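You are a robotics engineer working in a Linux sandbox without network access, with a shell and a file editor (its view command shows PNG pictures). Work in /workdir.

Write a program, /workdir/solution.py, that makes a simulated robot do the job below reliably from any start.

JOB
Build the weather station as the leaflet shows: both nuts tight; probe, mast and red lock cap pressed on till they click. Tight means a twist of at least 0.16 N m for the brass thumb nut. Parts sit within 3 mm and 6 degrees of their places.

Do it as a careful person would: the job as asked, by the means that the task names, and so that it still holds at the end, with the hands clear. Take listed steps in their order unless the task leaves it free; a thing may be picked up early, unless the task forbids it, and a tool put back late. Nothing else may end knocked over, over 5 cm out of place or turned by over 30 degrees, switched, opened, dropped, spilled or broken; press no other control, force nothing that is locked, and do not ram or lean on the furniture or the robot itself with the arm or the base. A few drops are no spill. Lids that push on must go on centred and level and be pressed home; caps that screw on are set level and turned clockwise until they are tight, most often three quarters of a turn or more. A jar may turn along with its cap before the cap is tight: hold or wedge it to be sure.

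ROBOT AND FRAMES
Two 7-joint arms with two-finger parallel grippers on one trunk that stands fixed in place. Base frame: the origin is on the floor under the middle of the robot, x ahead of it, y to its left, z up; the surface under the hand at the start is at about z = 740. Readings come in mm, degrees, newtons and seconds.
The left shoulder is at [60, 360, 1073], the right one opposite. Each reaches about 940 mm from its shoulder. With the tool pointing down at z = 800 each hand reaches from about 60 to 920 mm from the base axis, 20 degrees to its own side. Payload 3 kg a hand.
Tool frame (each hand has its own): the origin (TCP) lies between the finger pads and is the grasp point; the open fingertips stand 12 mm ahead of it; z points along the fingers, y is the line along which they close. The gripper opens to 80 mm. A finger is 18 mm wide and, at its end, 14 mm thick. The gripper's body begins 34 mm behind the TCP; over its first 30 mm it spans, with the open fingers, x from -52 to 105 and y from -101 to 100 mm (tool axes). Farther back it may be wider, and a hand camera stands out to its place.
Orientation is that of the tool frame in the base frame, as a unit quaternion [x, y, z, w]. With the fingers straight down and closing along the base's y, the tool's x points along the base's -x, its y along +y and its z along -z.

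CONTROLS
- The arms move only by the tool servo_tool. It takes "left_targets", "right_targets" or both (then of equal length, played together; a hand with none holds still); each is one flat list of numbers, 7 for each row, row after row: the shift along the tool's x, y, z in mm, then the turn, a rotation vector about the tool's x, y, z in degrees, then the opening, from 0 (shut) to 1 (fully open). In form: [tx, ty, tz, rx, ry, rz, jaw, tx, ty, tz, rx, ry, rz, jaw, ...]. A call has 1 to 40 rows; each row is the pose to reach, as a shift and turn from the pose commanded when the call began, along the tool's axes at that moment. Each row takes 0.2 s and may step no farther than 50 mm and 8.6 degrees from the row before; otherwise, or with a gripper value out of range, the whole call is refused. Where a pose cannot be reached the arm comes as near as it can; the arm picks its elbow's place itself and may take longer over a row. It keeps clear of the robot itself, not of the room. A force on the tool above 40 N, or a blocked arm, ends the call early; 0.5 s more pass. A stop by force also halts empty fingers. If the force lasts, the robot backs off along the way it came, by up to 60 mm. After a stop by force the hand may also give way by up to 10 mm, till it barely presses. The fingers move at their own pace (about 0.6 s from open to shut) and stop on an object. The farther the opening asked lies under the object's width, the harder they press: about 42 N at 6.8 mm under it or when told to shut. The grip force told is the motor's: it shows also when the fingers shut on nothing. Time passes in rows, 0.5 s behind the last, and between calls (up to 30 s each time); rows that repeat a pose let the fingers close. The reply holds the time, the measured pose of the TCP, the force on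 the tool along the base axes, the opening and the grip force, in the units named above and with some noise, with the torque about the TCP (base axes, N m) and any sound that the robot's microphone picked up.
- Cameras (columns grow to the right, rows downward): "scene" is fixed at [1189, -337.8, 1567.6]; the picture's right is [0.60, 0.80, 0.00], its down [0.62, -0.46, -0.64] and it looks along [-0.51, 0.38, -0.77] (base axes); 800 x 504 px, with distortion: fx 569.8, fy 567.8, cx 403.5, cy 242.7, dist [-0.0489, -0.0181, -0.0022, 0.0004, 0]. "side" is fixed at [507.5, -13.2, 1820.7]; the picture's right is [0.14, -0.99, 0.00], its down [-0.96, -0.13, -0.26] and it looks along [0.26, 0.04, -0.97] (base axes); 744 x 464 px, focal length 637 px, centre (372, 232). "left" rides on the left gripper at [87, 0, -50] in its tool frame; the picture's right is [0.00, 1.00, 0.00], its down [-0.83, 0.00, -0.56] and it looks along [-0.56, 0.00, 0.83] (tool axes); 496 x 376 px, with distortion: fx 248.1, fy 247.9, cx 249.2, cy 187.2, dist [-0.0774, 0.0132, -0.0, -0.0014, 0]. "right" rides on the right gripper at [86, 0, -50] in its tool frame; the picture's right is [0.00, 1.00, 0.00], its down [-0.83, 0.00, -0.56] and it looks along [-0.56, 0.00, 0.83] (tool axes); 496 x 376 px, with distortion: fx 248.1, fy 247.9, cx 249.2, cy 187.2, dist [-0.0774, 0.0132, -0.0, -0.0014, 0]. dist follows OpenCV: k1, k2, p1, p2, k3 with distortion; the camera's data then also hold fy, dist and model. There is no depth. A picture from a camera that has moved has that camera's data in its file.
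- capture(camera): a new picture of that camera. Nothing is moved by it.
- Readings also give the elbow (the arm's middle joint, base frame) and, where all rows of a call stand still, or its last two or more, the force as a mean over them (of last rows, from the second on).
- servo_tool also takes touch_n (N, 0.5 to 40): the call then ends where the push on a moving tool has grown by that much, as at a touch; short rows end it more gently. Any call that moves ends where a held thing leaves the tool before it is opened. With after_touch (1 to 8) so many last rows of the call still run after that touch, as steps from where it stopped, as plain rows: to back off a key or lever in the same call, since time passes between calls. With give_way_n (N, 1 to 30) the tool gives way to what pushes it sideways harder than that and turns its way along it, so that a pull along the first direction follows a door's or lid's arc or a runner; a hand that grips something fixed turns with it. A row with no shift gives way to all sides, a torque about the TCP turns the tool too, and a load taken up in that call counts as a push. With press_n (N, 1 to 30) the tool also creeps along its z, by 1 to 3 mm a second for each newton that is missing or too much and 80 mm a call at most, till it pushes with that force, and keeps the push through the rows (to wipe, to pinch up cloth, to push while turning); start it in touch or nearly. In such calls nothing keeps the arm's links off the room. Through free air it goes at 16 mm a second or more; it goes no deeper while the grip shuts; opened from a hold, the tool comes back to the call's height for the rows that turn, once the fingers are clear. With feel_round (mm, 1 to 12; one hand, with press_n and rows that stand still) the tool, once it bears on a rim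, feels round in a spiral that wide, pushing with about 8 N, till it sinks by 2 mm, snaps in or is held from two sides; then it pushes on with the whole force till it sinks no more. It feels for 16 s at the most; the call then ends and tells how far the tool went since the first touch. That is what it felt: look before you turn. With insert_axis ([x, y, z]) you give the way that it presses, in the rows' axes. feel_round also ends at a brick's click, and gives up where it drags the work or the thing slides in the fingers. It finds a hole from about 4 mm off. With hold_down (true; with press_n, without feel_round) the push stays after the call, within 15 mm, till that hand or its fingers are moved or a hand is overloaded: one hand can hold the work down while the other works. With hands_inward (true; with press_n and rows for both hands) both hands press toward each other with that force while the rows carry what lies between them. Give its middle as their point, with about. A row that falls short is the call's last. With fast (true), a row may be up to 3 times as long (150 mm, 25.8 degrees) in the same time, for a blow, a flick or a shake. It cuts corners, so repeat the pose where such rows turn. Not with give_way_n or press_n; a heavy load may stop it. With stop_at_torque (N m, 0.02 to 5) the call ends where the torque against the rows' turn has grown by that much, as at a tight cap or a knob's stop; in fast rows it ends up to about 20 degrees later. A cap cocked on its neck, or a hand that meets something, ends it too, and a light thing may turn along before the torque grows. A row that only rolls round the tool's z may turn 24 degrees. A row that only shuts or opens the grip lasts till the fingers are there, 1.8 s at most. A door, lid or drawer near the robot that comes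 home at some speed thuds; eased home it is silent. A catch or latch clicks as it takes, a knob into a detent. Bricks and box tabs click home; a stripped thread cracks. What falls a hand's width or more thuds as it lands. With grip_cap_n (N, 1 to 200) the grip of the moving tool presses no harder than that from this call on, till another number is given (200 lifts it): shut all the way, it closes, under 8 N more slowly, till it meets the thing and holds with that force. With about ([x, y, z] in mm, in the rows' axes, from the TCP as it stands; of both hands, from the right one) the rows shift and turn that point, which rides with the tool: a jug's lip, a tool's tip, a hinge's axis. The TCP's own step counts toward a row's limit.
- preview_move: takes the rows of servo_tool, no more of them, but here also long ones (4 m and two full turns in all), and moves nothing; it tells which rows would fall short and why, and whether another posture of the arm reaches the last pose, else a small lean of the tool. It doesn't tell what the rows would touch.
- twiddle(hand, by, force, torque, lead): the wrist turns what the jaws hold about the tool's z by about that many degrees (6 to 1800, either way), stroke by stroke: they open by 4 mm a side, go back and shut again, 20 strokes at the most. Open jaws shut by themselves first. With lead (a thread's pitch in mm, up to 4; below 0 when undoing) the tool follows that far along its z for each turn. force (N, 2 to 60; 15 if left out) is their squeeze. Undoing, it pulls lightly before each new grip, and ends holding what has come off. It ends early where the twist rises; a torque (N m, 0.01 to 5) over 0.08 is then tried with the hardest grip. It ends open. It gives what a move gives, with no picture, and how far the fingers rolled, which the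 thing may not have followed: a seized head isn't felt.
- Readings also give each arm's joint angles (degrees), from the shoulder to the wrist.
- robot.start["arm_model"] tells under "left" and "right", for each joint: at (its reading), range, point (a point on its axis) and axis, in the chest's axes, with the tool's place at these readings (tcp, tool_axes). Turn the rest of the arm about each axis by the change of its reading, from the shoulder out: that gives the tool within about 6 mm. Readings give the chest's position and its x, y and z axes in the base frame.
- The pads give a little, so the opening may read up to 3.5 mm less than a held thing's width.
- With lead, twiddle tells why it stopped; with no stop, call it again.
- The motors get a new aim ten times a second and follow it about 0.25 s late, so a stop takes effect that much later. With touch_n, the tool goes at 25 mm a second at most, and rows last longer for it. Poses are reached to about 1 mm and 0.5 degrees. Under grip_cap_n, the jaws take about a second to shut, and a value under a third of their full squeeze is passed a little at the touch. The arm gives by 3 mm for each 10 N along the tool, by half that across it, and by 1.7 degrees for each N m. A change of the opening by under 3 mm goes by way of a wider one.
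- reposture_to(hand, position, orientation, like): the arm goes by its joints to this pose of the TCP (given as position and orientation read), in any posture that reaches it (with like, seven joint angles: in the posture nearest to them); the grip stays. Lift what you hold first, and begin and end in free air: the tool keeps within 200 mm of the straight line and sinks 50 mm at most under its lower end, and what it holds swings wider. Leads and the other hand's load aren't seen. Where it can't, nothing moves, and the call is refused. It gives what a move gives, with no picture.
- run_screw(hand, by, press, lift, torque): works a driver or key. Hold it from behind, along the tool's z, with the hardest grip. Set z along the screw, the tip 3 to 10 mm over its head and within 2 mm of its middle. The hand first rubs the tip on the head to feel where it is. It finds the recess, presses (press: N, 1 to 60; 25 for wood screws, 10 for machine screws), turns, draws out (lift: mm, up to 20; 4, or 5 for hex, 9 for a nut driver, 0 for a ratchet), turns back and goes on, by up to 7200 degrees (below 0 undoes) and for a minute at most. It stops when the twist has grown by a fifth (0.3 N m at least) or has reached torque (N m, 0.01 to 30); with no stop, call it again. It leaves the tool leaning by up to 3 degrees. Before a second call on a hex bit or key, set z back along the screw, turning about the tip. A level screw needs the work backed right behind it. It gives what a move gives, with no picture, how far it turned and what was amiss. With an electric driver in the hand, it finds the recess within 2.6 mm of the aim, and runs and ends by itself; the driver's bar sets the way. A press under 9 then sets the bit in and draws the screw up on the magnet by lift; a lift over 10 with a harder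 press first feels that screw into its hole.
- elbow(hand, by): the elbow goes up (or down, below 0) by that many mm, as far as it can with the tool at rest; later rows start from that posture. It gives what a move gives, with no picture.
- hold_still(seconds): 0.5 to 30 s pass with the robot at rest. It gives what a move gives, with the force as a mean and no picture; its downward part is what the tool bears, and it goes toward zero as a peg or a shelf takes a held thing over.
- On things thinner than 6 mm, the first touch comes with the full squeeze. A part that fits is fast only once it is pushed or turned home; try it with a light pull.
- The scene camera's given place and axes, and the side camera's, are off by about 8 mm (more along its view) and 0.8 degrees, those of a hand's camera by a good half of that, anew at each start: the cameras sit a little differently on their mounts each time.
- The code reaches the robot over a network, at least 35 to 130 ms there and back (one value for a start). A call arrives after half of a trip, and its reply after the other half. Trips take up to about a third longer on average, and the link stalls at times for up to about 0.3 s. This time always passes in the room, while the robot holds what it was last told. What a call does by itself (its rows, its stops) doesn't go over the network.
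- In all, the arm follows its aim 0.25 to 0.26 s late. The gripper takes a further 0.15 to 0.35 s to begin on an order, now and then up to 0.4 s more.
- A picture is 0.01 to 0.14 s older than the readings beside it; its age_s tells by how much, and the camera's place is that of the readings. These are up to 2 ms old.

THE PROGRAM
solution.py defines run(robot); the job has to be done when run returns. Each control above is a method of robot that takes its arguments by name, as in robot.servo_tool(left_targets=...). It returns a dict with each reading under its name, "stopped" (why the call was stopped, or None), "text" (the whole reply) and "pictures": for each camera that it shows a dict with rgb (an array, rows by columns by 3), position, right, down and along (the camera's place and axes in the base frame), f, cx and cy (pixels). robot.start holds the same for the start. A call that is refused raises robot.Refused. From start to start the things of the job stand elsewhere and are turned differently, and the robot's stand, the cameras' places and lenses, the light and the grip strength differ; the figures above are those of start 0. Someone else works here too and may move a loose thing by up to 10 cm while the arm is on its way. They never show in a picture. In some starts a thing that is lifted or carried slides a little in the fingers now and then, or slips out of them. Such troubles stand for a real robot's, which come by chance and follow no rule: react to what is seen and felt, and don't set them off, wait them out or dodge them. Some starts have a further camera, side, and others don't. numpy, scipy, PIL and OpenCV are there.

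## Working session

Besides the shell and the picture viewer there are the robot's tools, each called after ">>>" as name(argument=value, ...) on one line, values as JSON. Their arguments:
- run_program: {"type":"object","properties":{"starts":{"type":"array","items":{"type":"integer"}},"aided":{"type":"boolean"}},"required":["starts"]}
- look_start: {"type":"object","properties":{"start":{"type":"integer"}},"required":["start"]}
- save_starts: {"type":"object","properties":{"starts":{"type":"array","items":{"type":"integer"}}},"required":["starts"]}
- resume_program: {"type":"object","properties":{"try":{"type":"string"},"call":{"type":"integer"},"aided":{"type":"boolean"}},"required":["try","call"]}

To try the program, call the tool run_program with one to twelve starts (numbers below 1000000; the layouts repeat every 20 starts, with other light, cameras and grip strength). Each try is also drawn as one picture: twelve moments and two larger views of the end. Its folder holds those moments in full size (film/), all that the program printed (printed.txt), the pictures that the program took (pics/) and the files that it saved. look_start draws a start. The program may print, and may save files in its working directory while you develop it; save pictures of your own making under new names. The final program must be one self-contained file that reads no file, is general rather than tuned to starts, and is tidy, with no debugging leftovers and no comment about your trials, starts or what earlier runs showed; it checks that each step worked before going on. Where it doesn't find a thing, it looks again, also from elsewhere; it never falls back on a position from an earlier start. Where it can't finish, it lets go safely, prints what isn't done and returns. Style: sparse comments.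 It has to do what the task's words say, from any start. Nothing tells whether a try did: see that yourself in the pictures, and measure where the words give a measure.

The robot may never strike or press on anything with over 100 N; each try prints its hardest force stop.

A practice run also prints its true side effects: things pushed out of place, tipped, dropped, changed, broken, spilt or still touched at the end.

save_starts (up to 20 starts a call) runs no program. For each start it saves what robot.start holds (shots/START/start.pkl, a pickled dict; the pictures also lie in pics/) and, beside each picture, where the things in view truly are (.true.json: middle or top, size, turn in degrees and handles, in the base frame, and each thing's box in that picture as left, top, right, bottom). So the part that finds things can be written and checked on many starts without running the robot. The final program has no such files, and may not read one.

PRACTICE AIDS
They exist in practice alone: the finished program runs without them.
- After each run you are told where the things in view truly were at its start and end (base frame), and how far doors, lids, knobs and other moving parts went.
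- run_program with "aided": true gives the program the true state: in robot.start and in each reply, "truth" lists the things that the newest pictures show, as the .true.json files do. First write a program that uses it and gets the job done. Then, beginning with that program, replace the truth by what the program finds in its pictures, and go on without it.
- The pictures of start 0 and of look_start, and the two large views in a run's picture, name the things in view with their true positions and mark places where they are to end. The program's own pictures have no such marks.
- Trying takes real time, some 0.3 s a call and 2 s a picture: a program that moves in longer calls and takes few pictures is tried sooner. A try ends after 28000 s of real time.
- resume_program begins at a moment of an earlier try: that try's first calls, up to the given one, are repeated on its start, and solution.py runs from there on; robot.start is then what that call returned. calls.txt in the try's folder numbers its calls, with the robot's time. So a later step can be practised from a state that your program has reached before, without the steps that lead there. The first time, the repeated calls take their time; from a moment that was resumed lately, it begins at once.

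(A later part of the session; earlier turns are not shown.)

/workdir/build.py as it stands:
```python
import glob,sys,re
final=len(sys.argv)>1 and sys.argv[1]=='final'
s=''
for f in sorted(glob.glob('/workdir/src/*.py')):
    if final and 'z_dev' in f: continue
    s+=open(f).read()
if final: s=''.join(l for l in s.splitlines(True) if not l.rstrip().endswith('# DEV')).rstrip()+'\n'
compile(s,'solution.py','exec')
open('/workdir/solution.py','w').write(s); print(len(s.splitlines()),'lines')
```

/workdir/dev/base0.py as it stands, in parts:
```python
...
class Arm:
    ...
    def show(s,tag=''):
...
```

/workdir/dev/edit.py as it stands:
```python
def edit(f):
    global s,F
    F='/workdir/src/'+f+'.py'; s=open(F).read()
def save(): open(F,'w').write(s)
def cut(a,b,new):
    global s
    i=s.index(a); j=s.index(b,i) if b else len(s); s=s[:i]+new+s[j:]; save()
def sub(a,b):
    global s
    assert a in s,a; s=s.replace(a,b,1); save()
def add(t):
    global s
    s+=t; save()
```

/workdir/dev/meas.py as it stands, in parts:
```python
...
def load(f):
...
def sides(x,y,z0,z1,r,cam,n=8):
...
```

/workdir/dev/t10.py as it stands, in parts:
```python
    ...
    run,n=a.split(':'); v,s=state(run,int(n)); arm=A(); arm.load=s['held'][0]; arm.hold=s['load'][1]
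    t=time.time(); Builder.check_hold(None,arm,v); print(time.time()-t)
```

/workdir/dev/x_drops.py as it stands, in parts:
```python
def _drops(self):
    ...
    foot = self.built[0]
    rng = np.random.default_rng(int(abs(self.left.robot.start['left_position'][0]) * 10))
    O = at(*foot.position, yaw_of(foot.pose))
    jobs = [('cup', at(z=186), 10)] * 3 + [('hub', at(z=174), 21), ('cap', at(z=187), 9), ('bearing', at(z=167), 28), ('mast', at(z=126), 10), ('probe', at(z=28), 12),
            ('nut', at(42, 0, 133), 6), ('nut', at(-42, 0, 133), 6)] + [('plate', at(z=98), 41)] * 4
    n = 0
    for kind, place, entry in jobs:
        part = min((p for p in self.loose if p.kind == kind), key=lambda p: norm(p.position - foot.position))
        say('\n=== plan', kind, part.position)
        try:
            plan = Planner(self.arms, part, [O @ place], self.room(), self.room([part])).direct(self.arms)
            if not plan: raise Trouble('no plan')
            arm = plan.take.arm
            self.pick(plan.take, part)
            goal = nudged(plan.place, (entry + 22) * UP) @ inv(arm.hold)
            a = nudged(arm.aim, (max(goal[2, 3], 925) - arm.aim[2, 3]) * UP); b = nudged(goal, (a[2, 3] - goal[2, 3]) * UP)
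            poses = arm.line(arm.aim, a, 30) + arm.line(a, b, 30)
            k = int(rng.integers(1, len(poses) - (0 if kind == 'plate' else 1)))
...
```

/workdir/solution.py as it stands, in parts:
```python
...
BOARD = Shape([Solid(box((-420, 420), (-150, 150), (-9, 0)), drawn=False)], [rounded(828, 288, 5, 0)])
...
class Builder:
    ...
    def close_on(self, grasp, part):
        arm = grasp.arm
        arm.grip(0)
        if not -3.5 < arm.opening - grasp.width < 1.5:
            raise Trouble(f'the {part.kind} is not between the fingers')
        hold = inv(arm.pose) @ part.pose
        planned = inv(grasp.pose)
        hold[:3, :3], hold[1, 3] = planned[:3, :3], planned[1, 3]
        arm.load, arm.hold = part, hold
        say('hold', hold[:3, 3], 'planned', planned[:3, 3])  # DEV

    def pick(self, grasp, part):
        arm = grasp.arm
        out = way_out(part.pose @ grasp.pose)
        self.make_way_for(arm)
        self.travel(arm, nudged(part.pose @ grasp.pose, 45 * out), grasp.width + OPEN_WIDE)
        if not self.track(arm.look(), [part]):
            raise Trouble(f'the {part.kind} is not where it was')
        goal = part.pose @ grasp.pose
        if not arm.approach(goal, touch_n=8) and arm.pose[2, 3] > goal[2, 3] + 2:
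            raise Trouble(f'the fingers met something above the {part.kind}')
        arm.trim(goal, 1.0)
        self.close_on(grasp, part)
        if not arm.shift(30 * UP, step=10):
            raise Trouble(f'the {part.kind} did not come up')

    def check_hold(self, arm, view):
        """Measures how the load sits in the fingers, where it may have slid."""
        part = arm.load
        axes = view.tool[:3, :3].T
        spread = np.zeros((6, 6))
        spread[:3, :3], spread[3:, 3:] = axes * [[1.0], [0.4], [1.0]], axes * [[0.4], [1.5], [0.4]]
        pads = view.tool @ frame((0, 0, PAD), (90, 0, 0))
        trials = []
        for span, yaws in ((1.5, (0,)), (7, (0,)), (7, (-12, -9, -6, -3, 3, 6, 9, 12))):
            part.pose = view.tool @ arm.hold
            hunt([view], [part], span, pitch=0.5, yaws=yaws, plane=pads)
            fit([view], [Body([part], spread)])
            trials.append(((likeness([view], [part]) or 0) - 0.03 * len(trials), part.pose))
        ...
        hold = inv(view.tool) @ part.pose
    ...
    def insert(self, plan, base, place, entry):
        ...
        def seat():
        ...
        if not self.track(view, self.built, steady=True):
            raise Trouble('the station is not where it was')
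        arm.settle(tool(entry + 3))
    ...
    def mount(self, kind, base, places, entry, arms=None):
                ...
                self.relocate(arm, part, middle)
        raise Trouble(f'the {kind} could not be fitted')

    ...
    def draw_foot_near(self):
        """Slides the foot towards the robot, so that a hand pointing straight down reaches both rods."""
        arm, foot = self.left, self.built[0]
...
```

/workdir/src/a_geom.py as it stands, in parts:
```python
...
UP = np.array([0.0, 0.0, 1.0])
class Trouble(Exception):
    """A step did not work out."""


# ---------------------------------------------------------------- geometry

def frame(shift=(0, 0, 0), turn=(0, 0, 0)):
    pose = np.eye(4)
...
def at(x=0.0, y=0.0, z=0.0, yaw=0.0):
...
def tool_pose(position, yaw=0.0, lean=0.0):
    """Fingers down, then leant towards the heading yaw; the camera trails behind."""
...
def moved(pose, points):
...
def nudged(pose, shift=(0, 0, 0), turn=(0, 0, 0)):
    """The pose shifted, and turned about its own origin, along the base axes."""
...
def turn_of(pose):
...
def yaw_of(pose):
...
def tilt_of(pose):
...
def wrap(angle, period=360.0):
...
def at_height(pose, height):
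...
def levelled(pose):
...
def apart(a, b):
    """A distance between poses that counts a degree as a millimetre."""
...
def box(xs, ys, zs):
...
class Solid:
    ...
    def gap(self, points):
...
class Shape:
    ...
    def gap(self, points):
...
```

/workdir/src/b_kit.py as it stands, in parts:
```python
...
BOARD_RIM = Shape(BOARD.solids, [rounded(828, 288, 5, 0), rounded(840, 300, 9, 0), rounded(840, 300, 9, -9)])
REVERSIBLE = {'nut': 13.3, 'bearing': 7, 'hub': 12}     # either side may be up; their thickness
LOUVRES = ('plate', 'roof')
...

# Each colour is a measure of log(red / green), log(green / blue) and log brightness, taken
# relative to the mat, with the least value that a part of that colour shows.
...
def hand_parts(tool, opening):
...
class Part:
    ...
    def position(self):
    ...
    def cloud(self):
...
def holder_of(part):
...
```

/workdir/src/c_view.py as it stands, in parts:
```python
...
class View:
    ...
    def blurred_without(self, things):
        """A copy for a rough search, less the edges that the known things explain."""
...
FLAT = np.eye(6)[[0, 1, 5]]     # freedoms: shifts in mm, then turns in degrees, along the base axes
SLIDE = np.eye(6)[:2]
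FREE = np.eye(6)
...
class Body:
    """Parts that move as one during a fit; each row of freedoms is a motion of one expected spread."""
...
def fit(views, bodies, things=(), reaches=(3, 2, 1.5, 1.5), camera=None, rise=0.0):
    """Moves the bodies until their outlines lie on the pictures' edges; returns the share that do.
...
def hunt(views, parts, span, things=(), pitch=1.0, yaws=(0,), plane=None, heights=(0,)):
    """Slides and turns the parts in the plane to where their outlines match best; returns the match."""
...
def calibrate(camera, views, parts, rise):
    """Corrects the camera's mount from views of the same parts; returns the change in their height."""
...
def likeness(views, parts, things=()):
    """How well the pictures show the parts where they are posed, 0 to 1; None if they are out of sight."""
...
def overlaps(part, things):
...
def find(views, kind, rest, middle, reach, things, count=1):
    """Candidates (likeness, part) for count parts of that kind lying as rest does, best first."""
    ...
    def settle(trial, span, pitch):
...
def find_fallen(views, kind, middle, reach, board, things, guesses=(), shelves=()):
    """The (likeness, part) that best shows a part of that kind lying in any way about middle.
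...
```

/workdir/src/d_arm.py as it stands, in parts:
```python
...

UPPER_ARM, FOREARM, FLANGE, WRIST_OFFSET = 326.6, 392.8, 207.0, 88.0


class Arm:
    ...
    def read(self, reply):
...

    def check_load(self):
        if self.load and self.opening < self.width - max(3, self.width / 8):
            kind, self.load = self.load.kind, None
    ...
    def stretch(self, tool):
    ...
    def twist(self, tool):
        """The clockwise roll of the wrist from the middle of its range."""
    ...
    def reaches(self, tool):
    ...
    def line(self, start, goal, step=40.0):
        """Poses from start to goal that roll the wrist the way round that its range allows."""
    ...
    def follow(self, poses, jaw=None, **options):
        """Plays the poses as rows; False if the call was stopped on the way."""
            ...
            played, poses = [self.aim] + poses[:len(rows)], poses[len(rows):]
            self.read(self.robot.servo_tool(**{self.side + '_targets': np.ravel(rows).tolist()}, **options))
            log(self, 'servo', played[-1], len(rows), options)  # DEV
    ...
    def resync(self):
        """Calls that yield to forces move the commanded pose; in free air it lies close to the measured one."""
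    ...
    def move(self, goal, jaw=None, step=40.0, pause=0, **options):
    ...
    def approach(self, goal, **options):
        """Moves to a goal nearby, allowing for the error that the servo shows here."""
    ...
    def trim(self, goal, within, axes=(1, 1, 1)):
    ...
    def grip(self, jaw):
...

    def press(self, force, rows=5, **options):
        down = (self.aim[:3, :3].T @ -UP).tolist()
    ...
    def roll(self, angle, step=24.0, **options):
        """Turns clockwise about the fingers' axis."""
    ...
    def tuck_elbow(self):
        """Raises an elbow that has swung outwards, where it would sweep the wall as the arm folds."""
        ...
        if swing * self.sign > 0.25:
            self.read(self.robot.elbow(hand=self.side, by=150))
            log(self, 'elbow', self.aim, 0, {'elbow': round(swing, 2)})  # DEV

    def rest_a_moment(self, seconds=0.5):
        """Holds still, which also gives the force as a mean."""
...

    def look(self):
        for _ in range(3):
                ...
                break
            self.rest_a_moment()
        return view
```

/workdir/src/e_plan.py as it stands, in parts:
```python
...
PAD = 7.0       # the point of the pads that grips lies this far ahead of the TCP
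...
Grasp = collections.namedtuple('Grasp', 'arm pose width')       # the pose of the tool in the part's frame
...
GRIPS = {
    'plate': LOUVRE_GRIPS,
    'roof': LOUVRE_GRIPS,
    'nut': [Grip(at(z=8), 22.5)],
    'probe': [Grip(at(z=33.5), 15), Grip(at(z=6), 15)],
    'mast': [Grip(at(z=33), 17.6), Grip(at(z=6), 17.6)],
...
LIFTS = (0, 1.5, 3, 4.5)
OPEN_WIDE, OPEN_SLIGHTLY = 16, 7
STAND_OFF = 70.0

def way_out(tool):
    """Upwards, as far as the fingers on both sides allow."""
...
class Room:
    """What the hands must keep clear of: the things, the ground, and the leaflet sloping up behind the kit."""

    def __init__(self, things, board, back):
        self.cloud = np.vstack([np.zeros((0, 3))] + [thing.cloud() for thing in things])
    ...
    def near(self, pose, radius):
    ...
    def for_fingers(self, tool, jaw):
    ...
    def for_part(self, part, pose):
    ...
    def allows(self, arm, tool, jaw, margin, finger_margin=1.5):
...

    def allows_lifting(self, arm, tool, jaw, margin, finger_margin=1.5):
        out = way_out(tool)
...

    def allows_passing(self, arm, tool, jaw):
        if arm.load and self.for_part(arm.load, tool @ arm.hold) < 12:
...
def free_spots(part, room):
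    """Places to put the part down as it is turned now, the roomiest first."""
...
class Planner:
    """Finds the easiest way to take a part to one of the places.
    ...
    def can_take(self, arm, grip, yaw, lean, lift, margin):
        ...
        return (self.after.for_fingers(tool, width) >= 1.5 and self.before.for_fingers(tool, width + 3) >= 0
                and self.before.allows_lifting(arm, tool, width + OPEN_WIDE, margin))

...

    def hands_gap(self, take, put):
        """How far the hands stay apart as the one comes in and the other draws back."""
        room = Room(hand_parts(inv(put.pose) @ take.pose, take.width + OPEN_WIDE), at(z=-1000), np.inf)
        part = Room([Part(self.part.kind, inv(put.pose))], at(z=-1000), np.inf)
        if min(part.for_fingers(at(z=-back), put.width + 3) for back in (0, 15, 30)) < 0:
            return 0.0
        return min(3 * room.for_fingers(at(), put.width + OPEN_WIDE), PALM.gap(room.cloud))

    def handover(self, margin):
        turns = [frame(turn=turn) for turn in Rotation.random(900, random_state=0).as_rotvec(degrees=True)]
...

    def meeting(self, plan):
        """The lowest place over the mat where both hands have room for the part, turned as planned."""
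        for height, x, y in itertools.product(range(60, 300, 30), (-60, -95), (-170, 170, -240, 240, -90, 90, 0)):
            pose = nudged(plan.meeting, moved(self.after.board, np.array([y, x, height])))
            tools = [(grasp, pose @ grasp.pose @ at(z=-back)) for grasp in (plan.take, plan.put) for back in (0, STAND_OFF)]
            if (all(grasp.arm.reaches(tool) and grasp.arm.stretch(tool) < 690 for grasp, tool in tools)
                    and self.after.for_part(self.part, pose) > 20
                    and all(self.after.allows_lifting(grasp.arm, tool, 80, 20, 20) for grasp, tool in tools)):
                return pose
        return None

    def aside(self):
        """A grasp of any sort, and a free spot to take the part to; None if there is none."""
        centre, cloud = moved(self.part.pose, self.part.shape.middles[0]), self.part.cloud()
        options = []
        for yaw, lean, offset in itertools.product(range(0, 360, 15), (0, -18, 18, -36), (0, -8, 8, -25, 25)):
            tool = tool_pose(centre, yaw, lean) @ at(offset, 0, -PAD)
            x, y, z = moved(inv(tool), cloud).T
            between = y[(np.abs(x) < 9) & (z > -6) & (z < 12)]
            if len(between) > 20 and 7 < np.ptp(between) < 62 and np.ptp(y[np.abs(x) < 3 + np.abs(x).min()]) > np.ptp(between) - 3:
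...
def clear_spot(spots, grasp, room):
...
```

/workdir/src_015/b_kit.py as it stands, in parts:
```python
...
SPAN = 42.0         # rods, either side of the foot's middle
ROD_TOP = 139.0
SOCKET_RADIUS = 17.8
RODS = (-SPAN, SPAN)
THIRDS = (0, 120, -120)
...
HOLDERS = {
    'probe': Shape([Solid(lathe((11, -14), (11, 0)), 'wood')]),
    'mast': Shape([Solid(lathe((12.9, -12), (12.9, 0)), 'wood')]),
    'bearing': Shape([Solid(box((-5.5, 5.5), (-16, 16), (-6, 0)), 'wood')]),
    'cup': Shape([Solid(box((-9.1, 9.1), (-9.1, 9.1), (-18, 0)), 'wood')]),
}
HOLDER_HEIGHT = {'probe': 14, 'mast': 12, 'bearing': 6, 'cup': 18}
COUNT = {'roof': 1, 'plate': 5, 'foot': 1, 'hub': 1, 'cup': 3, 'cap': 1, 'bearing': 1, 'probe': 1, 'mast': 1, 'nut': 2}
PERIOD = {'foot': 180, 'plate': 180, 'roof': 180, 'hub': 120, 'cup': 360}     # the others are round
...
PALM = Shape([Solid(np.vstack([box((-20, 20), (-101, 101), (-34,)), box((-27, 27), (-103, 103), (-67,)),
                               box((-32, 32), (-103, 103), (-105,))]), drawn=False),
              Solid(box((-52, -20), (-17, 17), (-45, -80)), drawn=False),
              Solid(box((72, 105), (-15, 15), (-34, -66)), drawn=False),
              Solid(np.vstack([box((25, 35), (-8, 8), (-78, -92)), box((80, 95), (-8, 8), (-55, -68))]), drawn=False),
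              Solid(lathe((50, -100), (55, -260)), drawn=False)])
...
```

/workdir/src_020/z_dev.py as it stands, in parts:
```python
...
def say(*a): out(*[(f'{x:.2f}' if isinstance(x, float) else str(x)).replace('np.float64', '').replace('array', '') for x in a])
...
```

```bash
cd /workdir; cat > /tmp/e2.py <<'E'
exec(open('/workdir/dev/edit.py').read())
edit('a_geom')
sub('''    """A step did not work out."""
''','''    """A step did not work out."""


class Stuck(Exception):
    """There is no point in trying again."""
''')
edit('b_kit')
sub("REVERSIBLE = {","CLICKING = ('probe', 'mast', 'cap')\nREVERSIBLE = {")
sub('''# Each colour is''','''# The likeness from which on a part counts as seen; small and dark parts show fewer of their edges.
SURE = dict.fromkeys(COUNT, 0.3) | {'plate': 0.38, 'roof': 0.38, 'hub': 0.36, 'foot': 0.27, 'cup': 0.24, 'bearing': 0.19}

# Each colour is''')
edit('c_view')
add('''

def find_threaded(views, kind, seats, entry, things):
    """The (likeness, part) that best shows a part of that kind on one of the seats, or caught on the way down."""
    trials = [Part(kind, nudged(seat, height * UP)) for seat in seats for height in np.arange(0, entry + 3, 3)]
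    part = max(trials, key=lambda trial: hunt(views, [trial], 1, things))
    fit(views, [Body([part], FREE * [1, 1, 2, 4, 4, 2])], things)
    return likeness(views, [part], things) or 0.0, part
''')
edit('d_arm')
sub('''    def check_load(self):
''','''    def call(self, tool, **arguments):
        try:
            self.read(getattr(self.robot, tool)(**arguments))
        except self.robot.Refused as refusal:
            raise Trouble(f'a move of the {self.side} hand was refused: {refusal}') from None

    def check_load(self):
''')
sub("self.read(self.robot.servo_tool(**{self.side + '_targets': np.ravel(rows).tolist()}, **options))","self.call('servo_tool', **{self.side + '_targets': np.ravel(rows).tolist()}, **options)")
sub("self.read(self.robot.elbow(hand=self.side, by=150))","self.call('elbow', hand=self.side, by=150)")
cut('    def rest_a_moment','    def look','')
sub('''            self.rest_a_moment()
''','''            self.call('hold_still', seconds=0.5)
''')
edit('e_plan')
cut('    def allows_lifting','    def allows_passing','''    def allows_lifting(self, arm, tool, jaw, margin, finger_margin=1.5, out=UP):
        return all(self.allows(arm, nudged(tool, out * min(up, 45) + UP * max(up - 45, 0)), jaw, margin, finger_margin)
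                   for up in (0, 12, 28, 50, 80, 115, 150))

''')
sub("self.before.allows_lifting(arm, tool, width + OPEN_WIDE, margin))","self.before.allows_lifting(arm, tool, width + OPEN_WIDE, margin, out=way_out(tool)))")
cut('    def hands_gap','    def handover','''    def hands_gap(self, take, put):
        if Room([Part(self.part.kind, at())]).for_fingers(put.pose, put.width + 3) < 0:
            return 0.0
        giver = Room(hand_parts(take.pose, take.width + OPEN_WIDE))
        return min(3 * giver.for_fingers(put.pose, put.width + OPEN_WIDE), PALM.gap(giver.near(put.pose, 260)))

''')
sub("def __init__(self, things, board, back):","def __init__(self, things, board=at(z=-1000), back=np.inf):")
cut('    def meeting(self, plan)','    def aside','''    def meeting(self, plan):
        """The lowest place over the mat where both hands have room for the part, turned as planned."""
        for take, put in ((plan.take, plan.put), (plan.put, plan.take)):
            other = Room(hand_parts(plan.meeting @ take.pose, take.width + OPEN_WIDE))
            for up in range(0, 200, 25):
                tool = nudged(plan.meeting @ put.pose @ at(z=-STAND_OFF), up * UP)
                if min(other.for_fingers(tool, put.width + OPEN_WIDE), PALM.gap(other.near(tool, 260))) < 15:
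                    return None
        for height, ahead, aside in itertools.product(range(60, 300, 30), (-60, -95), (-170, 170, -240, 240, -90, 90, 0)):
            pose = nudged(plan.meeting, moved(self.after.board, np.array([aside, ahead, height])))
            tools = [(grasp.arm, pose @ grasp.pose @ at(z=-back))
                     for grasp in (plan.take, plan.put) for back in (0, STAND_OFF)]
            if (all(arm.reaches(tool) and arm.stretch(tool) < 690 for arm, tool in tools)
                    and self.after.for_part(self.part, pose) > 20
                    and all(self.after.allows_lifting(arm, tool, 80, 20, 20) for arm, tool in tools)):
                return pose
        return None

''')
E
python3 /tmp/e2.py
cat > src/f_job.py <<'E'


# ---------------------------------------------------------------- knowing where things are

class Bench:
    """The arms, what is known of the parts, and the looking that keeps it up to date."""

    def __init__(self, robot):
        self.left, self.right = self.arms = [Arm(robot, side) for side in ('left', 'right')]
        self.board = at(z=745)
        self.back = 900.0
        self.loose = []         # parts still to be fitted
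        self.holders = []
        self.built = []         # the foot, then what is on it

    @property
    def mat(self):
        return self.board[2, 3]

    def things(self, without=()):
        return [thing for thing in self.built + self.loose + self.holders if thing not in without]

    def room(self, without=(), extra=()):
        return Room(self.things(without) + list(extra), self.board, self.back)

    def last(self, kind):
        return [part for part in self.built if part.kind == kind][-1]

    def travel(self, arm, goal, jaw=None):
        """Crosses to the goal, rising only as far as the things on the way ask for, and comes down on it."""
        room = self.room([arm.load], [piece for other in self.arms if other is not arm and not other.resting()
                                      for piece in hand_parts(other.pose, other.opening)])
        arm.tuck_elbow()
        arm.resync()
        way = [arm.aim] + arm.line(arm.aim, goal, 15)
        heights = [arm.aim[2, 3] if arm.load else max(arm.aim[2, 3], goal[2, 3])]
        for pose in way:
            heights.append(heights[-1])
            while heights[-1] < 1040 and not room.allows_passing(arm, at_height(pose, heights[-1]),
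                                                                 max(arm.opening, jaw or 0)):
                heights[-1] += 12
        heights = (heights + heights[-1:] * 2)[3:]      # rise a little before it is needed
        corners = [at_height(pose, heights[i]) for i, pose in enumerate(way)
                   if not 0 < i < len(way) - 1 or heights[i - 1] != heights[i + 1]]
        step = 30 if arm.load else 45
        arrived = True
        if jaw and jaw > arm.jaw and not room.allows_passing(arm, arm.aim, jaw):
            arrived = arm.move(corners[0])
        poses = [arm.aim]
        for corner in corners + [goal]:
            if apart(corner, poses[-1]) > 0.01:
                rising = abs(corner[2, 3] - poses[-1][2, 3]) > 20
                poses += poses[-1:] * rising + arm.line(poses[-1], corner, step) + [corner] * rising
        if not (arrived and arm.follow(poses[1:] + [goal] * 2, jaw)):
            raise Trouble(f'the {arm.side} hand was stopped on its way')

    def make_way_for(self, arm):
        for other in self.arms:
            if other is not arm and not other.resting():
                self.travel(other, other.rest)

    def view_of(self, arm, target, yaw=0, lean=0, distance=165):
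        """Takes a picture of the point, from as near the given heading, lean and distance as can be done."""
        room = self.room([arm.load])
        for farther, more in sorted(itertools.product(range(0, 200, 20), (0, 10, 20, 30)), key=lambda x: x[0] + 8 * x[1]):
            pose = tool_pose(target, yaw, lean + more)
            pose = pose @ frame(-arm.camera.mount[:3, 3] - (distance + farther) * arm.camera.mount[:3, 2])
            if (arm.reaches(pose) and arm.stretch(pose) < 705 and room.allows_lifting(arm, pose, 80, 20, 20)
                    and room.allows_passing(arm, pose, 80)):
                self.make_way_for(arm)
                self.travel(arm, pose, None if arm.load else 80)
                return arm.look()
        return None

    def views_of(self, target, distance, arm=None):
        """Pictures of the point from up to three sides."""
        arm = arm or (self.left if target[1] > 0 else self.right)
        views = [self.view_of(arm, target, yaw * arm.sign, lean, distance) for yaw, lean in ((-95, -8), (-20, -8), (60, 0))]
        return [view for view in views if view]

    def gather(self, views, known, strictness):
        """Adds to known whatever else of the kit the views show."""
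        for kind, count in COUNT.items():
            missing = count - sum(part.kind == kind for part in known)
            if missing:
                things = known + [holder_of(part) for part in known if part.kind in HOLDERS]
                rest = frame((0, 0, self.mat + HOLDER_HEIGHT.get(kind, 0)), (0, 2 * (kind == 'cup'), 0))
                found = find(views, kind, rest, (760, 50), (150, 520), things, missing)
                known += [part for score, part in found[:missing] if score > SURE[kind] * strictness]
                say('gather', kind, [(round(s, 2), p.position.round(1)) for s, p in found])  # DEV

    def survey_side(self, arm, places, rise):
        """Finds the parts on the arm's side and calibrates its camera on them; returns views and (likeness, part)."""
        self.make_way_for(arm)
        views, parts = [], []
        for x, y in itertools.product((690, 640, 740), places):
            self.travel(arm, tool_pose((x, y * arm.sign, 950)), 80)
            views.insert(0, arm.look())
            self.gather(views[:1], parts, 1.15)
            own = [part for part in parts if part.position[1] * arm.sign > 100]
            if len(views) > 1 and len(own) > 2:
                break
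        else:
            raise Trouble(f'the kit is not in view of the {arm.side} hand')
        self.loose = self.loose + parts
        self.back = max(part.cloud()[:, 0].max() for part in self.loose) + 50
        middle = np.r_[np.mean([part.position[:2] for part in own], 0) * [0.99, 0.85], self.mat + 12]
        for yaw, lean in ((45, 0), (-20, 22), (-85, 0)):
            views.append(self.view_of(arm, middle, yaw * arm.sign, lean, 170))
        views = [view for view in views if view]
        self.board = nudged(self.board, calibrate(arm.camera, views, parts, rise) * UP)
        say('calibrated', arm.side, arm.camera.fix, self.mat)  # DEV
        for part in parts:
            hunt(views, [part], 8, parts)
            fit(views, [Body([part], FLAT * 3)], parts)
        say('  refined', [(p.kind, round(likeness(views, [p], parts) or 0, 2)) for p in parts])  # DEV
        return views, [(likeness(views, [part], parts) or 0, part) for part in parts]

    def survey(self):
        self.loose = []
        left_views, left_parts = self.survey_side(self.left, (110, 300), 8)
        right_views, right_parts = self.survey_side(self.right, (60, 250), 0)
        views = (left_views + right_views)[::-1]
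        known = self.loose = []
        for score, part in sorted(left_parts + right_parts, key=lambda item: -item[0]):
            if (score > SURE[part.kind] and not overlaps(part, known)
                    and sum(other.kind == part.kind for other in known) < COUNT[part.kind]):
                known.append(part)
        self.gather(views, known, 1)
        for x, y in itertools.product((720, 830), (-130, 100, -320, 330)):
            if len(known) < sum(COUNT.values()):
                self.gather(self.views_of((x, y, self.mat + 12), 200), known, 1)
        for kind, count in COUNT.items():
            if sum(part.kind == kind for part in known) < count:
                raise Trouble(f'could not find every {kind}')
        self.built = [part for part in known if part.kind == 'foot']
        self.loose = [part for part in known if part.kind != 'foot']
        self.back = max(part.cloud()[:, 0].max() for part in known) + 50
        foot = self.built[0]
        foot.pose = foot.pose @ at(yaw=180 * (wrap(yaw_of(foot.pose)) > 0))
        board = Part('board', foot.pose @ at(0, -35), BOARD)
        hunt(views, [board], 24, known, 2, (-2, -1, 0, 1, 2))
        fit(views, [Body([board], FLAT * 2)], known)
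        self.board = board.pose
        for part in self.loose:
            if part.kind not in PERIOD:
                part.pose = at(*part.position, yaw_of(self.board))
        self.holders = [holder_of(part) for part in known if part.kind in HOLDERS]
        say('board', (inv(foot.pose) @ board.pose)[:3, 3], yaw_of(inv(foot.pose) @ board.pose), likeness(views, [board], known))  # DEV
        say('survey', [(p.kind, p.position.round(1), round(yaw_of(p.pose), 1)) for p in known])  # DEV

    def track(self, views, parts, span=6, yaws=(-4, -2, 0, 2, 4), steady=False):
        """Refits parts that should be about where they were; False, and no change, if they are not."""
        before = [part.pose for part in parts]
        things = self.things(parts)
        turns = parts[0].kind in PERIOD or tilt_of(parts[0].pose) > 5
        trials = []
        for search in (False, True):
            if search:
                hunt(views, parts, span, things, yaws=yaws if turns else (0,))
            fit(views, [Body(parts, FLAT * 2 if turns and (search or not steady) else SLIDE * 2)], things)
            trials.append((likeness(views, parts, things) or 0, [part.pose for part in parts]))
            for part, pose in zip(parts, before):
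                part.pose = pose
        score, poses = trials[1] if trials[1][0] > trials[0][0] + (0.08 if steady else 0.03) else trials[0]
        say('track', parts[0].kind, len(parts), [round(t[0], 2) for t in trials], poses[0][:3, 3] - before[0][:3, 3], round(wrap(yaw_of(poses[0] @ inv(before[0]))), 2))  # DEV
        if score < SURE[parts[0].kind]:
            return False
        for part, pose in zip(parts, poses):
            part.pose = pose
        return True

    def track_station(self, views, steady=False):
        if likeness(views, self.built, self.things()) is None:
            return True
        found = self.track(views, self.built, steady=steady)
        rotor = [part for part in self.built if part.kind in ('hub', 'cup')]
        if rotor:
            self.track(views, rotor, 0, range(-180, 180, 4), steady=True)
        return found

    def station_top(self):
        return np.r_[self.built[0].position[:2], max(part.position[2] for part in self.built) + 12]

    def find_station(self, arm):
        views = self.views_of(self.station_top(), 220, arm)
        things, before = self.things(self.built), [part.pose for part in self.built]
        rough = [view.blurred_without([*things, Part('board', self.board, BOARD_RIM)]) for view in views]
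        for span, turn in ((21, 12), (120, 88)):
            hunt(rough, self.built, span, things, 3, range(-turn, turn + 1, 4))
            if self.track(views, self.built, 3) and likeness(views, self.built, things) > SURE['foot'] + 0.6 / span:
                return
            for part, pose in zip(self.built, before):
                part.pose = pose
        raise Trouble('the station is not to be seen')

    def search(self, part, guess, seats, entry):
        """Looks for a part that has gone astray: about where it was last known, then all over the mat."""
        kind, last = part.kind, np.r_[part.middle[:2], self.mat]
        self.loose = [other for other in self.loose if other is not part]
        sweep = moved(self.board, box(range(-440, 441, 220), (-90, 90), (0,)))
        middles = sorted([last, self.station_top(), *sweep],
                         key=lambda point: norm((point - last)[:2]) - 90 * (point[2] > self.mat + 1))
        for middle in middles:
            on_station = middle[2] > self.mat + 1
            views = self.views_of(middle, 180 if on_station else 220)
            self.track_station(views)
            for other in self.loose:
                if norm((other.position - middle)[:2]) < 140:
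                    self.track(views, [other], 12, range(-15, 16, 3), steady=True)
            things = self.things()
            shelves = [np.r_[middle[:2], top.position[2] + 12] for top in self.built[:1] + self.built[-1:]
                       + [p for p in self.built[:-1] if p.kind in ('roof', 'hub')]] * int(on_station)
            score, found = find_fallen(views, kind, middle[:2], 150, self.board, things, [guess], shelves)
            say('search', kind, middle, round(score, 2), found and found.middle)  # DEV
            if on_station:
                threaded = find_threaded(views, kind, seats(), entry, things)
                say('threaded', round(threaded[0], 2), threaded[1].position, tilt_of(threaded[1].pose))  # DEV
                if threaded[0] > max(score, SURE[kind] + 0.05):
                    self.loose.append(part)
                    part.pose = threaded[1].pose
                    return
            if score > 0.6 * SURE[kind]:
                self.loose.append(part)
                part.pose = found.pose
                views = self.views_of(part.middle, 150)
                score, found = find_fallen(views, kind, part.middle[:2], 24, self.board, things, [part.pose])
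                say('close', kind, round(score, 2), found and found.middle, found and found.pose[:3, 2])  # DEV
                if score > max(SURE[kind], 0.27):
                    part.pose = found.pose
                    return
                self.loose.remove(part)
        raise Stuck(f'a {kind} is lost')
E
cat > src/g_build.py <<'E'


# ---------------------------------------------------------------- the job

LOUVRE_PITCH = 17.0
STACK_BASE = 30.0
THREAD = 6.0        # how far a nut runs down, at 1 mm a turn


def is_seated(part, seat):
    offset = inv(seat) @ part.pose
    return (norm(offset[:3, 3]) < 2.8 and tilt_of(offset) < 5.5
            and (part.kind not in PERIOD or abs(wrap(yaw_of(offset), PERIOD[part.kind])) < 6))


class Builder(Bench):
    def close_on(self, grasp, part):
        arm = grasp.arm
        arm.grip(0)
        if not -4 < arm.opening - grasp.width < 2:
            raise Trouble(f'the {part.kind} is not between the fingers')
        hold, planned = inv(arm.pose) @ part.pose, inv(grasp.pose)
        hold[:3, :3], hold[1, 3] = planned[:3, :3], planned[1, 3]
        arm.load, arm.hold, arm.width = part, hold, arm.opening
        say('hold', hold[:3, 3], 'planned', planned[:3, 3])  # DEV

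    def pick(self, grasp, part):
        arm = grasp.arm
        out = way_out(part.pose @ grasp.pose)
        self.make_way_for(arm)
        self.travel(arm, nudged(part.pose @ grasp.pose, 45 * out), min(grasp.width + OPEN_WIDE, 80))
        if not self.track([arm.look()], [part], 9):
            raise Trouble(f'the {part.kind} is not where it was')
        goal = part.pose @ grasp.pose
        if not arm.approach(goal, touch_n=8) and arm.pose[2, 3] > goal[2, 3] + 2:
            raise Trouble(f'the fingers met something above the {part.kind}')
        arm.trim(goal, 1.0)
        self.close_on(grasp, part)
        if not arm.shift(30 * UP, step=10):
            raise Trouble(f'the {part.kind} did not come up')

    def put_down(self, arm, pose):
        self.make_way_for(arm)
        self.travel(arm, nudged(pose, 25 * UP) @ inv(arm.hold))
        self.check_hold(arm, arm.look())
        arm.settle(nudged(pose, 15 * UP) @ inv(arm.hold))
        arm.approach(nudged(pose, -UP) @ inv(arm.hold), step=5, touch_n=3)
        arm.let_go()
        arm.shift(45 * UP)

    def free_hands(self, home=None):
        """Puts down what is held, where it came from if it is still turned that way, and opens the fingers."""
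        for arm in self.arms:
            if arm.load:
                arm.grip(0)
                if home is None or arm.load.pose[:3, 2] @ home[:3, 2] < 0.9 or not arm.reaches(home @ inv(arm.hold)):
                    room = self.room([arm.load])
                    home = clear_spot(free_spots(arm.load, room), Grasp(arm, inv(arm.hold), arm.width), room)
                if home is None:
                    raise Stuck(f'there is no room to put the {arm.load.kind} down')
                self.put_down(arm, home)
            elif arm.jaw == 0:
                arm.let_go()

    def check_hold(self, arm, view):
        """Measures how the load sits in the fingers, where it may have slid."""
        part = arm.load
        axes = view.tool[:3, :3].T
        spread = np.zeros((6, 6))
        spread[:3, :3], spread[3:, 3:] = axes * [[1.0], [0.4], [1.0]], axes * [[0.4], [1.5], [0.4]]
        pads = view.tool @ frame((0, 0, PAD), (90, 0, 0))
        trials = []
        for span, yaws in ((1.5, (0,)), (7, (0,)), (7, (-20, -16, -12, -9, -6, -3, 3, 6, 9, 12, 16, 20))):
            part.pose = view.tool @ arm.hold
            hunt([view], [part], span, pitch=0.5, yaws=yaws, plane=pads)
            fit([view], [Body([part], spread)])
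            trials.append(((likeness([view], [part]) or 0) - 0.03 * len(trials), part.pose))
        score, pose = max(trials, key=lambda trial: trial[0])
        say('check_hold', [round(t[0], 2) for t in trials], (inv(view.tool) @ pose - arm.hold)[:3, 3], turn_of(inv(view.tool) @ pose @ inv(arm.hold)))  # DEV
        if score > 0.2:
            arm.hold = inv(view.tool) @ pose
        part.pose = view.tool @ arm.hold

    def pass_on(self, plan, part):
        giver, taker = plan.take.arm, plan.put.arm
        self.travel(giver, plan.meeting @ plan.take.pose)
        self.check_hold(giver, giver.look())
        stand_off = part.pose @ plan.put.pose @ at(z=-STAND_OFF)
        self.travel(taker, stand_off, plan.put.width + OPEN_WIDE)
        view, fingers = taker.look(), hand_parts(giver.pose, giver.opening)[1:]
        hunt([view], [part], 4, fingers, plane=at(*part.position) @ frame(turn=turn_of(view.pose)))
        fit([view], [Body([part], FREE * [1, 1, 1, 1.5, 1.5, 1.5])], fingers)
        say('passing', likeness([view], [part], fingers), (inv(giver.pose @ giver.hold) @ part.pose)[:3, 3], turn_of(inv(giver.pose @ giver.hold) @ part.pose))  # DEV
        goal = part.pose @ plan.put.pose
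        try:
            if not taker.approach(goal, touch_n=6):
                raise Trouble('the hands did not meet as planned')
            taker.trim(goal, 1.0)
            self.close_on(plan.put, part)
        except Trouble:
            taker.grip(plan.put.width + OPEN_WIDE)
            taker.move(stand_off)
            raise
        giver.load = None
        giver.grip(plan.take.width + OPEN_WIDE)
        giver.move(giver.aim @ at(z=-STAND_OFF), step=20)
        self.make_way_for(taker)

    def lower(self, arm, seat):
        """Lets the load down on the seat, feeling for the way in where it catches; True once it is home."""
        part = arm.load
        clicking = part.kind in CLICKING

        def height():
            say('height', round(part.position[2] - seat[2, 3], 1), 'off', part.position[:2] - seat[:2, 3], arm.clicked)  # DEV
            return part.position[2] - seat[2, 3]

        arm.clicked = False
        for _ in range(4):
            arm.shift((-0.5 - height()) * UP, step=5, touch_n=4)
            if height() > 1.5:
                arm.press(20 if clicking else 8, feel_round=3)
            if height() < 1.5 or arm.clicked:
                break
        if clicking and height() < 3.5:
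            for force in (20, 28):
                if not arm.clicked:
                    arm.press(force)
            if not arm.clicked:
                return not arm.shift(6 * UP, step=2, touch_n=3)
        return height() < (2.5 if clicking else 1.5)

    def insert(self, plan, seat, entry):
        """Brings the load over seat() and fits it; entry is the height at which the two first meet."""
        arm = plan.put.arm

        def tool(height):
            return nudged(seat(), height * UP) @ inv(arm.hold)

        for attempt in range(4):
            self.travel(arm, tool(entry + 22))
            view = arm.look()
            self.check_hold(arm, view)
            if not self.track_station([view], steady=not attempt):
                self.find_station(arm)
                continue
            if not self.room([arm.load]).allows(arm, tool(plan.release), arm.opening, -1, -1):
                break
            arm.settle(tool(entry + 3))
            if self.lower(arm, nudged(seat(), plan.release * UP)):
                return
            arm.shift((seat()[2, 3] + entry + 15 - arm.load.position[2]) * UP, step=8)
            if attempt == 1:
                self.find_station(arm)
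        raise Trouble(f'the {arm.load.kind} does not go on')

    def confirm(self, arm, part, seat):
        """Whether a picture shows the part, just let go, sitting on seat()."""
        arm.shift(50 * UP, step=20, pause=2)
        views = [arm.look()]
        for _ in range(2):
            part.pose = seat()
            self.track_station(views)
            things = self.things([part])
            fit(views, [Body([part], np.diag([1, 1, 0.7, 1, 1, 2 * (part.kind in PERIOD)]))], things)
            score = likeness(views, [part], things) or 0
            say('placed', part.kind, round(score, 2), (inv(seat()) @ part.pose)[:3, 3], round(tilt_of(part.pose), 1), round(yaw_of(inv(seat()) @ part.pose), 1))  # DEV
            if score > SURE[part.kind] and is_seated(part, seat()):
                return True
            if len(views) == 1:
                views = self.views_of(part.middle, 150, arm)
        return False

    def choose(self, kind, seats, whim):
        """The nearest part of the kind that there is a plan for, else a plan to move one out of its corner."""
        planners = [Planner(self.arms, part, seats, self.room(), self.room([part]), whim)
                    for part in sorted(self.loose, key=lambda part: norm((part.position - seats[0][:3, 3])[:2]))
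                    if part.kind == kind]
        for planner, method in itertools.product(planners, (Planner.plan, Planner.aside)):
            say('\n=== plan', kind, planner.part.position, round(tilt_of(planner.part.pose)), method.__name__)  # DEV
            plan = method(planner)
            if plan:
                return planner.part, plan
        raise Stuck(f'there is no way to grip the {kind}')

    def settle_in(self, part):
        self.loose.remove(part)
        self.built.append(part)

    def mount(self, kind, base, places, entry):
        """Fits a part of the kind on one of the places of base, picking up after any mishap; returns the part."""
        def seats():
            return [levelled(base.pose) @ place for place in places]

        part = home = None
        for failures in range(10):
            try:
                if part:
                    self.free_hands(home)
                    self.search(part, home, seats, entry)
                    if any(is_seated(part, seat) for seat in seats()) and kind not in CLICKING:
                        self.settle_in(part)
                        return part
                part, plan = self.choose(kind, seats(), failures)
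                home, place = part.pose, inv(levelled(base.pose)) @ plan.place
                self.pick(plan.take, part)
                if not plan.put:
                    self.put_down(plan.take.arm, plan.place)
                    home = plan.place
                    continue
                if plan.meeting is not None:
                    self.pass_on(plan, part)
                arm = plan.put.arm
                self.insert(plan, lambda: levelled(base.pose) @ place, entry)
                arm.let_go()
                if self.confirm(arm, part, lambda: levelled(base.pose) @ place) or kind in CLICKING:
                    part.pose = part.pose if is_seated(part, levelled(base.pose) @ place) else levelled(base.pose) @ place
                    self.settle_in(part)
                    return part
            except Trouble as trouble:
                print('Trying again:', trouble)
                say('TROUBLE', trouble)  # DEV
        raise Stuck(f'the {kind} could not be fitted')

    def tighten(self, nut):
        """Runs the nut down with a light grip, then turns it with a hard one until it resists well over 0.16 N m."""
        arm = self.left
        down = self.last('roof').position[2] + 12

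        def stroke_start():
            pose = tool_pose(nut.position + (GRIPS['nut'][0].pose[2, 3] + PAD) * UP)
            return pose @ at(yaw=-120 - arm.twist(pose))

        self.make_way_for(arm)
        self.travel(arm, nudged(stroke_start(), 45 * UP), 30)
        if not self.track_station([arm.look()]):
            raise Trouble('the station is not where it was')
        running, torque, stops = True, 0.25, 0
        for stroke in range(24):
            if not arm.approach(stroke_start(), **({} if stroke else {'touch_n': 6})):
                raise Trouble('the fingers did not get round the nut')
            arm.grip(19 if running else 0)
            if not 18 < arm.opening < 24:
                raise Trouble('the nut is not between the fingers')
            if running:
                running = arm.roll(238, stop_at_torque=0.1, give_way_n=1.5)
            elif not arm.roll(50, 2, stop_at_torque=torque):
                stops += 'torque' in arm.stopped
            elif abs(arm.moment[2]) > 0.1:
                torque = max(torque - 0.03, 0.19)       # the fingers slide before they reach it
            else:
                running = True
            turned = arm.twist(arm.pose) + 120
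            say('stroke', stroke, turned, running, torque, stops)  # DEV
            shift = (arm.pose[:3, 3] - nut.position) * [0.4, 0.4, 0]
            for part in self.built:
                part.pose = nudged(part.pose, shift)
            nut.pose = at_height(nut.pose, max(nut.position[2] - turned / 360, down))
            arm.grip(30)
            if stops == 2:
                break
            arm.roll(-120 - arm.twist(arm.aim))
        else:
            raise Stuck('a nut does not come tight')
        rod = at(min(RODS, key=lambda x: norm(moved(self.built[0].pose, np.array([x, 0, 0])) - nut.position)))
        if not self.confirm(arm, nut, lambda: at_height(self.built[0].pose @ rod, down)):
            raise Trouble('a nut is not down on the roof')

    def draw_foot_near(self):
        """Slides the foot towards the robot, so that a hand pointing straight down reaches both rods."""
        arm, foot = self.left, self.built[0]
        grasp, far_rod = tool_pose((-SPAN, 0, ROD_TOP - 22), 90), tool_pose((SPAN, 0, ROD_TOP), 90)
        self.make_way_for(arm)
        self.travel(arm, nudged(foot.pose @ grasp, 55 * UP), 30)
        if not self.track_station([arm.look()]):
            raise Trouble('the foot is not where it was')
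        room, distance = self.room([foot]), 0
        while (arm.stretch(at(-distance) @ foot.pose @ far_rod) > (660 if distance < 30 else 700 if distance < 42 else 712)
               and room.for_part(foot, at(-distance, 0, 9) @ foot.pose) > 8):
            distance += 2
        if not arm.approach(foot.pose @ grasp, touch_n=8):
            raise Trouble('the fingers met something above the foot')
        arm.grip(0)
        arm.shift(10 * UP, step=4)
        arm.shift((-distance, 0, 0), step=8)
        arm.shift(-10 * UP, step=3, pause=2)
        arm.grip(30)
        foot.pose = nudged(foot.pose, (-distance, 0, 0))
        arm.shift(55 * UP, step=20, pause=3)
        if not self.track([arm.look()], self.built, 10):
            self.find_station(arm)

    def persist(self, step, *arguments):
        for tries_left in (2, 1, 0):
            try:
                return step(*arguments)
            except Trouble as trouble:
                if not tries_left:
                    raise
                print('Trying again:', trouble)
                say('TROUBLE', trouble)  # DEV
                self.free_hands()
                if self.built:
                    self.find_station(self.left)

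    def build(self):
        """Does the job, and yields the name of each step once it is done."""
        self.persist(self.survey)
        self.persist(self.draw_foot_near)
        foot = self.built[0]
        self.mount('probe', foot, [at(z=28)], 12)
        yield 'probe'
        for i, kind in enumerate(['plate'] * 5 + ['roof']):
            height = STACK_BASE + i * LOUVRE_PITCH
            self.mount(kind, foot, [at(z=height)], ROD_TOP - height)
            yield kind
        for x in RODS:
            self.persist(self.tighten, self.mount('nut', foot, [at(x, 0, height + 12 + THREAD)], 6))
            yield 'nut'
        mast = self.mount('mast', self.last('roof'), [at(z=12)], 10)
        yield 'mast'
        self.mount('bearing', mast, [at(z=41.5)], 28.5)
        yield 'bearing'
        hub = self.mount('hub', mast, [at(z=48.5, yaw=yaw_of(foot.pose) - yaw_of(mast.pose))], 21.5)
        yield 'hub'
        sockets = [at(yaw=angle) @ at(SOCKET_RADIUS, 0, 12) for angle in THIRDS]
        while sockets:
            cup = self.mount('cup', hub, sockets, 10)
            sockets = [socket for socket in sockets if apart(hub.pose @ socket, cup.pose) > 60]
            yield 'cup'
        self.mount('cap', mast, [at(z=61)], 9)
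        yield 'cap'

    def stand_clear(self):
        for step in [self.free_hands] * 2 + [functools.partial(self.travel, arm, arm.rest) for arm in self.arms]:
            try:
                step()
            except (Trouble, Stuck) as trouble:
                print('While standing clear:', trouble)


def run(robot):
    builder = Builder(robot)
    to_do = collections.Counter(COUNT) - collections.Counter(['foot'])
    try:
        for kind in builder.build():
            to_do[kind] -= 1
            say('DONE', kind)  # DEV
    except (Trouble, Stuck) as trouble:
        print('Stopped:', trouble)
    builder.stand_clear()
    left = ', '.join(f'{count} x {kind}' for kind, count in to_do.items() if count)
    print(f'Not done: {left}' if left else 'The weather station is built.')
E
cat > /tmp/e3.py <<'E'
exec(open('/workdir/dev/edit.py').read())
edit('d_arm')
sub('''    def press(self''','''    def let_go(self):
        self.load = None
        self.grip(min(self.opening + OPEN_SLIGHTLY + 1, 80))

    def resting(self):
        return apart(self.aim, self.rest) < 20

    def press(self''')
sub('''UPPER_ARM, FOREARM, FLANGE, WRIST_OFFSET = 326.6, 392.8, 207.0, 88.0
''','''FLANGE, WRIST_OFFSET = 207.0, 88.0
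OPEN_WIDE, OPEN_SLIGHTLY = 16, 7        # beyond the width of a part
''')
edit('e_plan')
sub("OPEN_WIDE, OPEN_SLIGHTLY = 16, 7\n","")
E
python3 /tmp/e3.py; python3 build.py; cat dev/x_drops.py | head -50
```

```text
1875 lines

def _drops(self):
    import pickle
    self.survey(); self.draw_foot_near()
    foot = self.built[0]
    rng = np.random.default_rng(int(abs(self.left.robot.start['left_position'][0]) * 10))
    O = at(*foot.position, yaw_of(foot.pose))
    jobs = [('cup', at(z=186), 10)] * 3 + [('hub', at(z=174), 21), ('cap', at(z=187), 9), ('bearing', at(z=167), 28), ('mast', at(z=126), 10), ('probe', at(z=28), 12),
            ('nut', at(42, 0, 133), 6), ('nut', at(-42, 0, 133), 6)] + [('plate', at(z=98), 41)] * 4
    n = 0
    for kind, place, entry in jobs:
        part = min((p for p in self.loose if p.kind == kind), key=lambda p: norm(p.position - foot.position))
        say('\n=== plan', kind, part.position)
        try:
            plan = Planner(self.arms, part, [O @ place], self.room(), self.room([part])).direct(self.arms)
            if not plan: raise Trouble('no plan')
            arm = plan.take.arm
            self.pick(plan.take, part)
            goal = nudged(plan.place, (entry + 22) * UP) @ inv(arm.hold)
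            a = nudged(arm.aim, (max(goal[2, 3], 925) - arm.aim[2, 3]) * UP); b = nudged(goal, (a[2, 3] - goal[2, 3]) * UP)
            poses = arm.line(arm.aim, a, 30) + arm.line(a, b, 30)
            k = int(rng.integers(1, len(poses) - (0 if kind == 'plate' else 1)))
            rows = []
            for i, pose in enumerate(poses[:k + 3]):
                r = inv(arm.aim) @ pose
                rows += [*r[:3, 3], *turn_of(r), 0 if i < k - 2 else min(1, (plan.take.width + 25) / 80)]
            arm.read(arm.robot.servo_tool(**{arm.side + '_targets': rows})); arm.aim = poses[:k + 3][-1]; arm.jaw = 80
            spot = poses[k][:3, 3]
            arm.load = None; self.loose.remove(part)
            arm.rest_a_moment(2)
            first = len(KEPT) + 1
            for yaw in (0, -70, 50):
                self.view_of(arm, np.r_[spot[:2], self.mat], yaw * arm.sign, 0, 230)
            r = arm.robot.capture(camera='scene')
            pickle.dump(dict(kind=kind, spot=spot, pics=list(range(first, len(KEPT) + 1)), truth=arm.reply.get('truth'), scene=r.get('truth'), origin=part.pose), open(f'drop{n:02d}.pkl', 'wb')); n += 1
            say('DROP', kind, spot)
        except Trouble as t:
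            say('TROUBLE', t)
            for arm in self.arms:
                arm.load = None; arm.grip(60); arm.shift(40 * UP)
            if part in self.loose: self.loose.remove(part)
Builder.build = _drops
```

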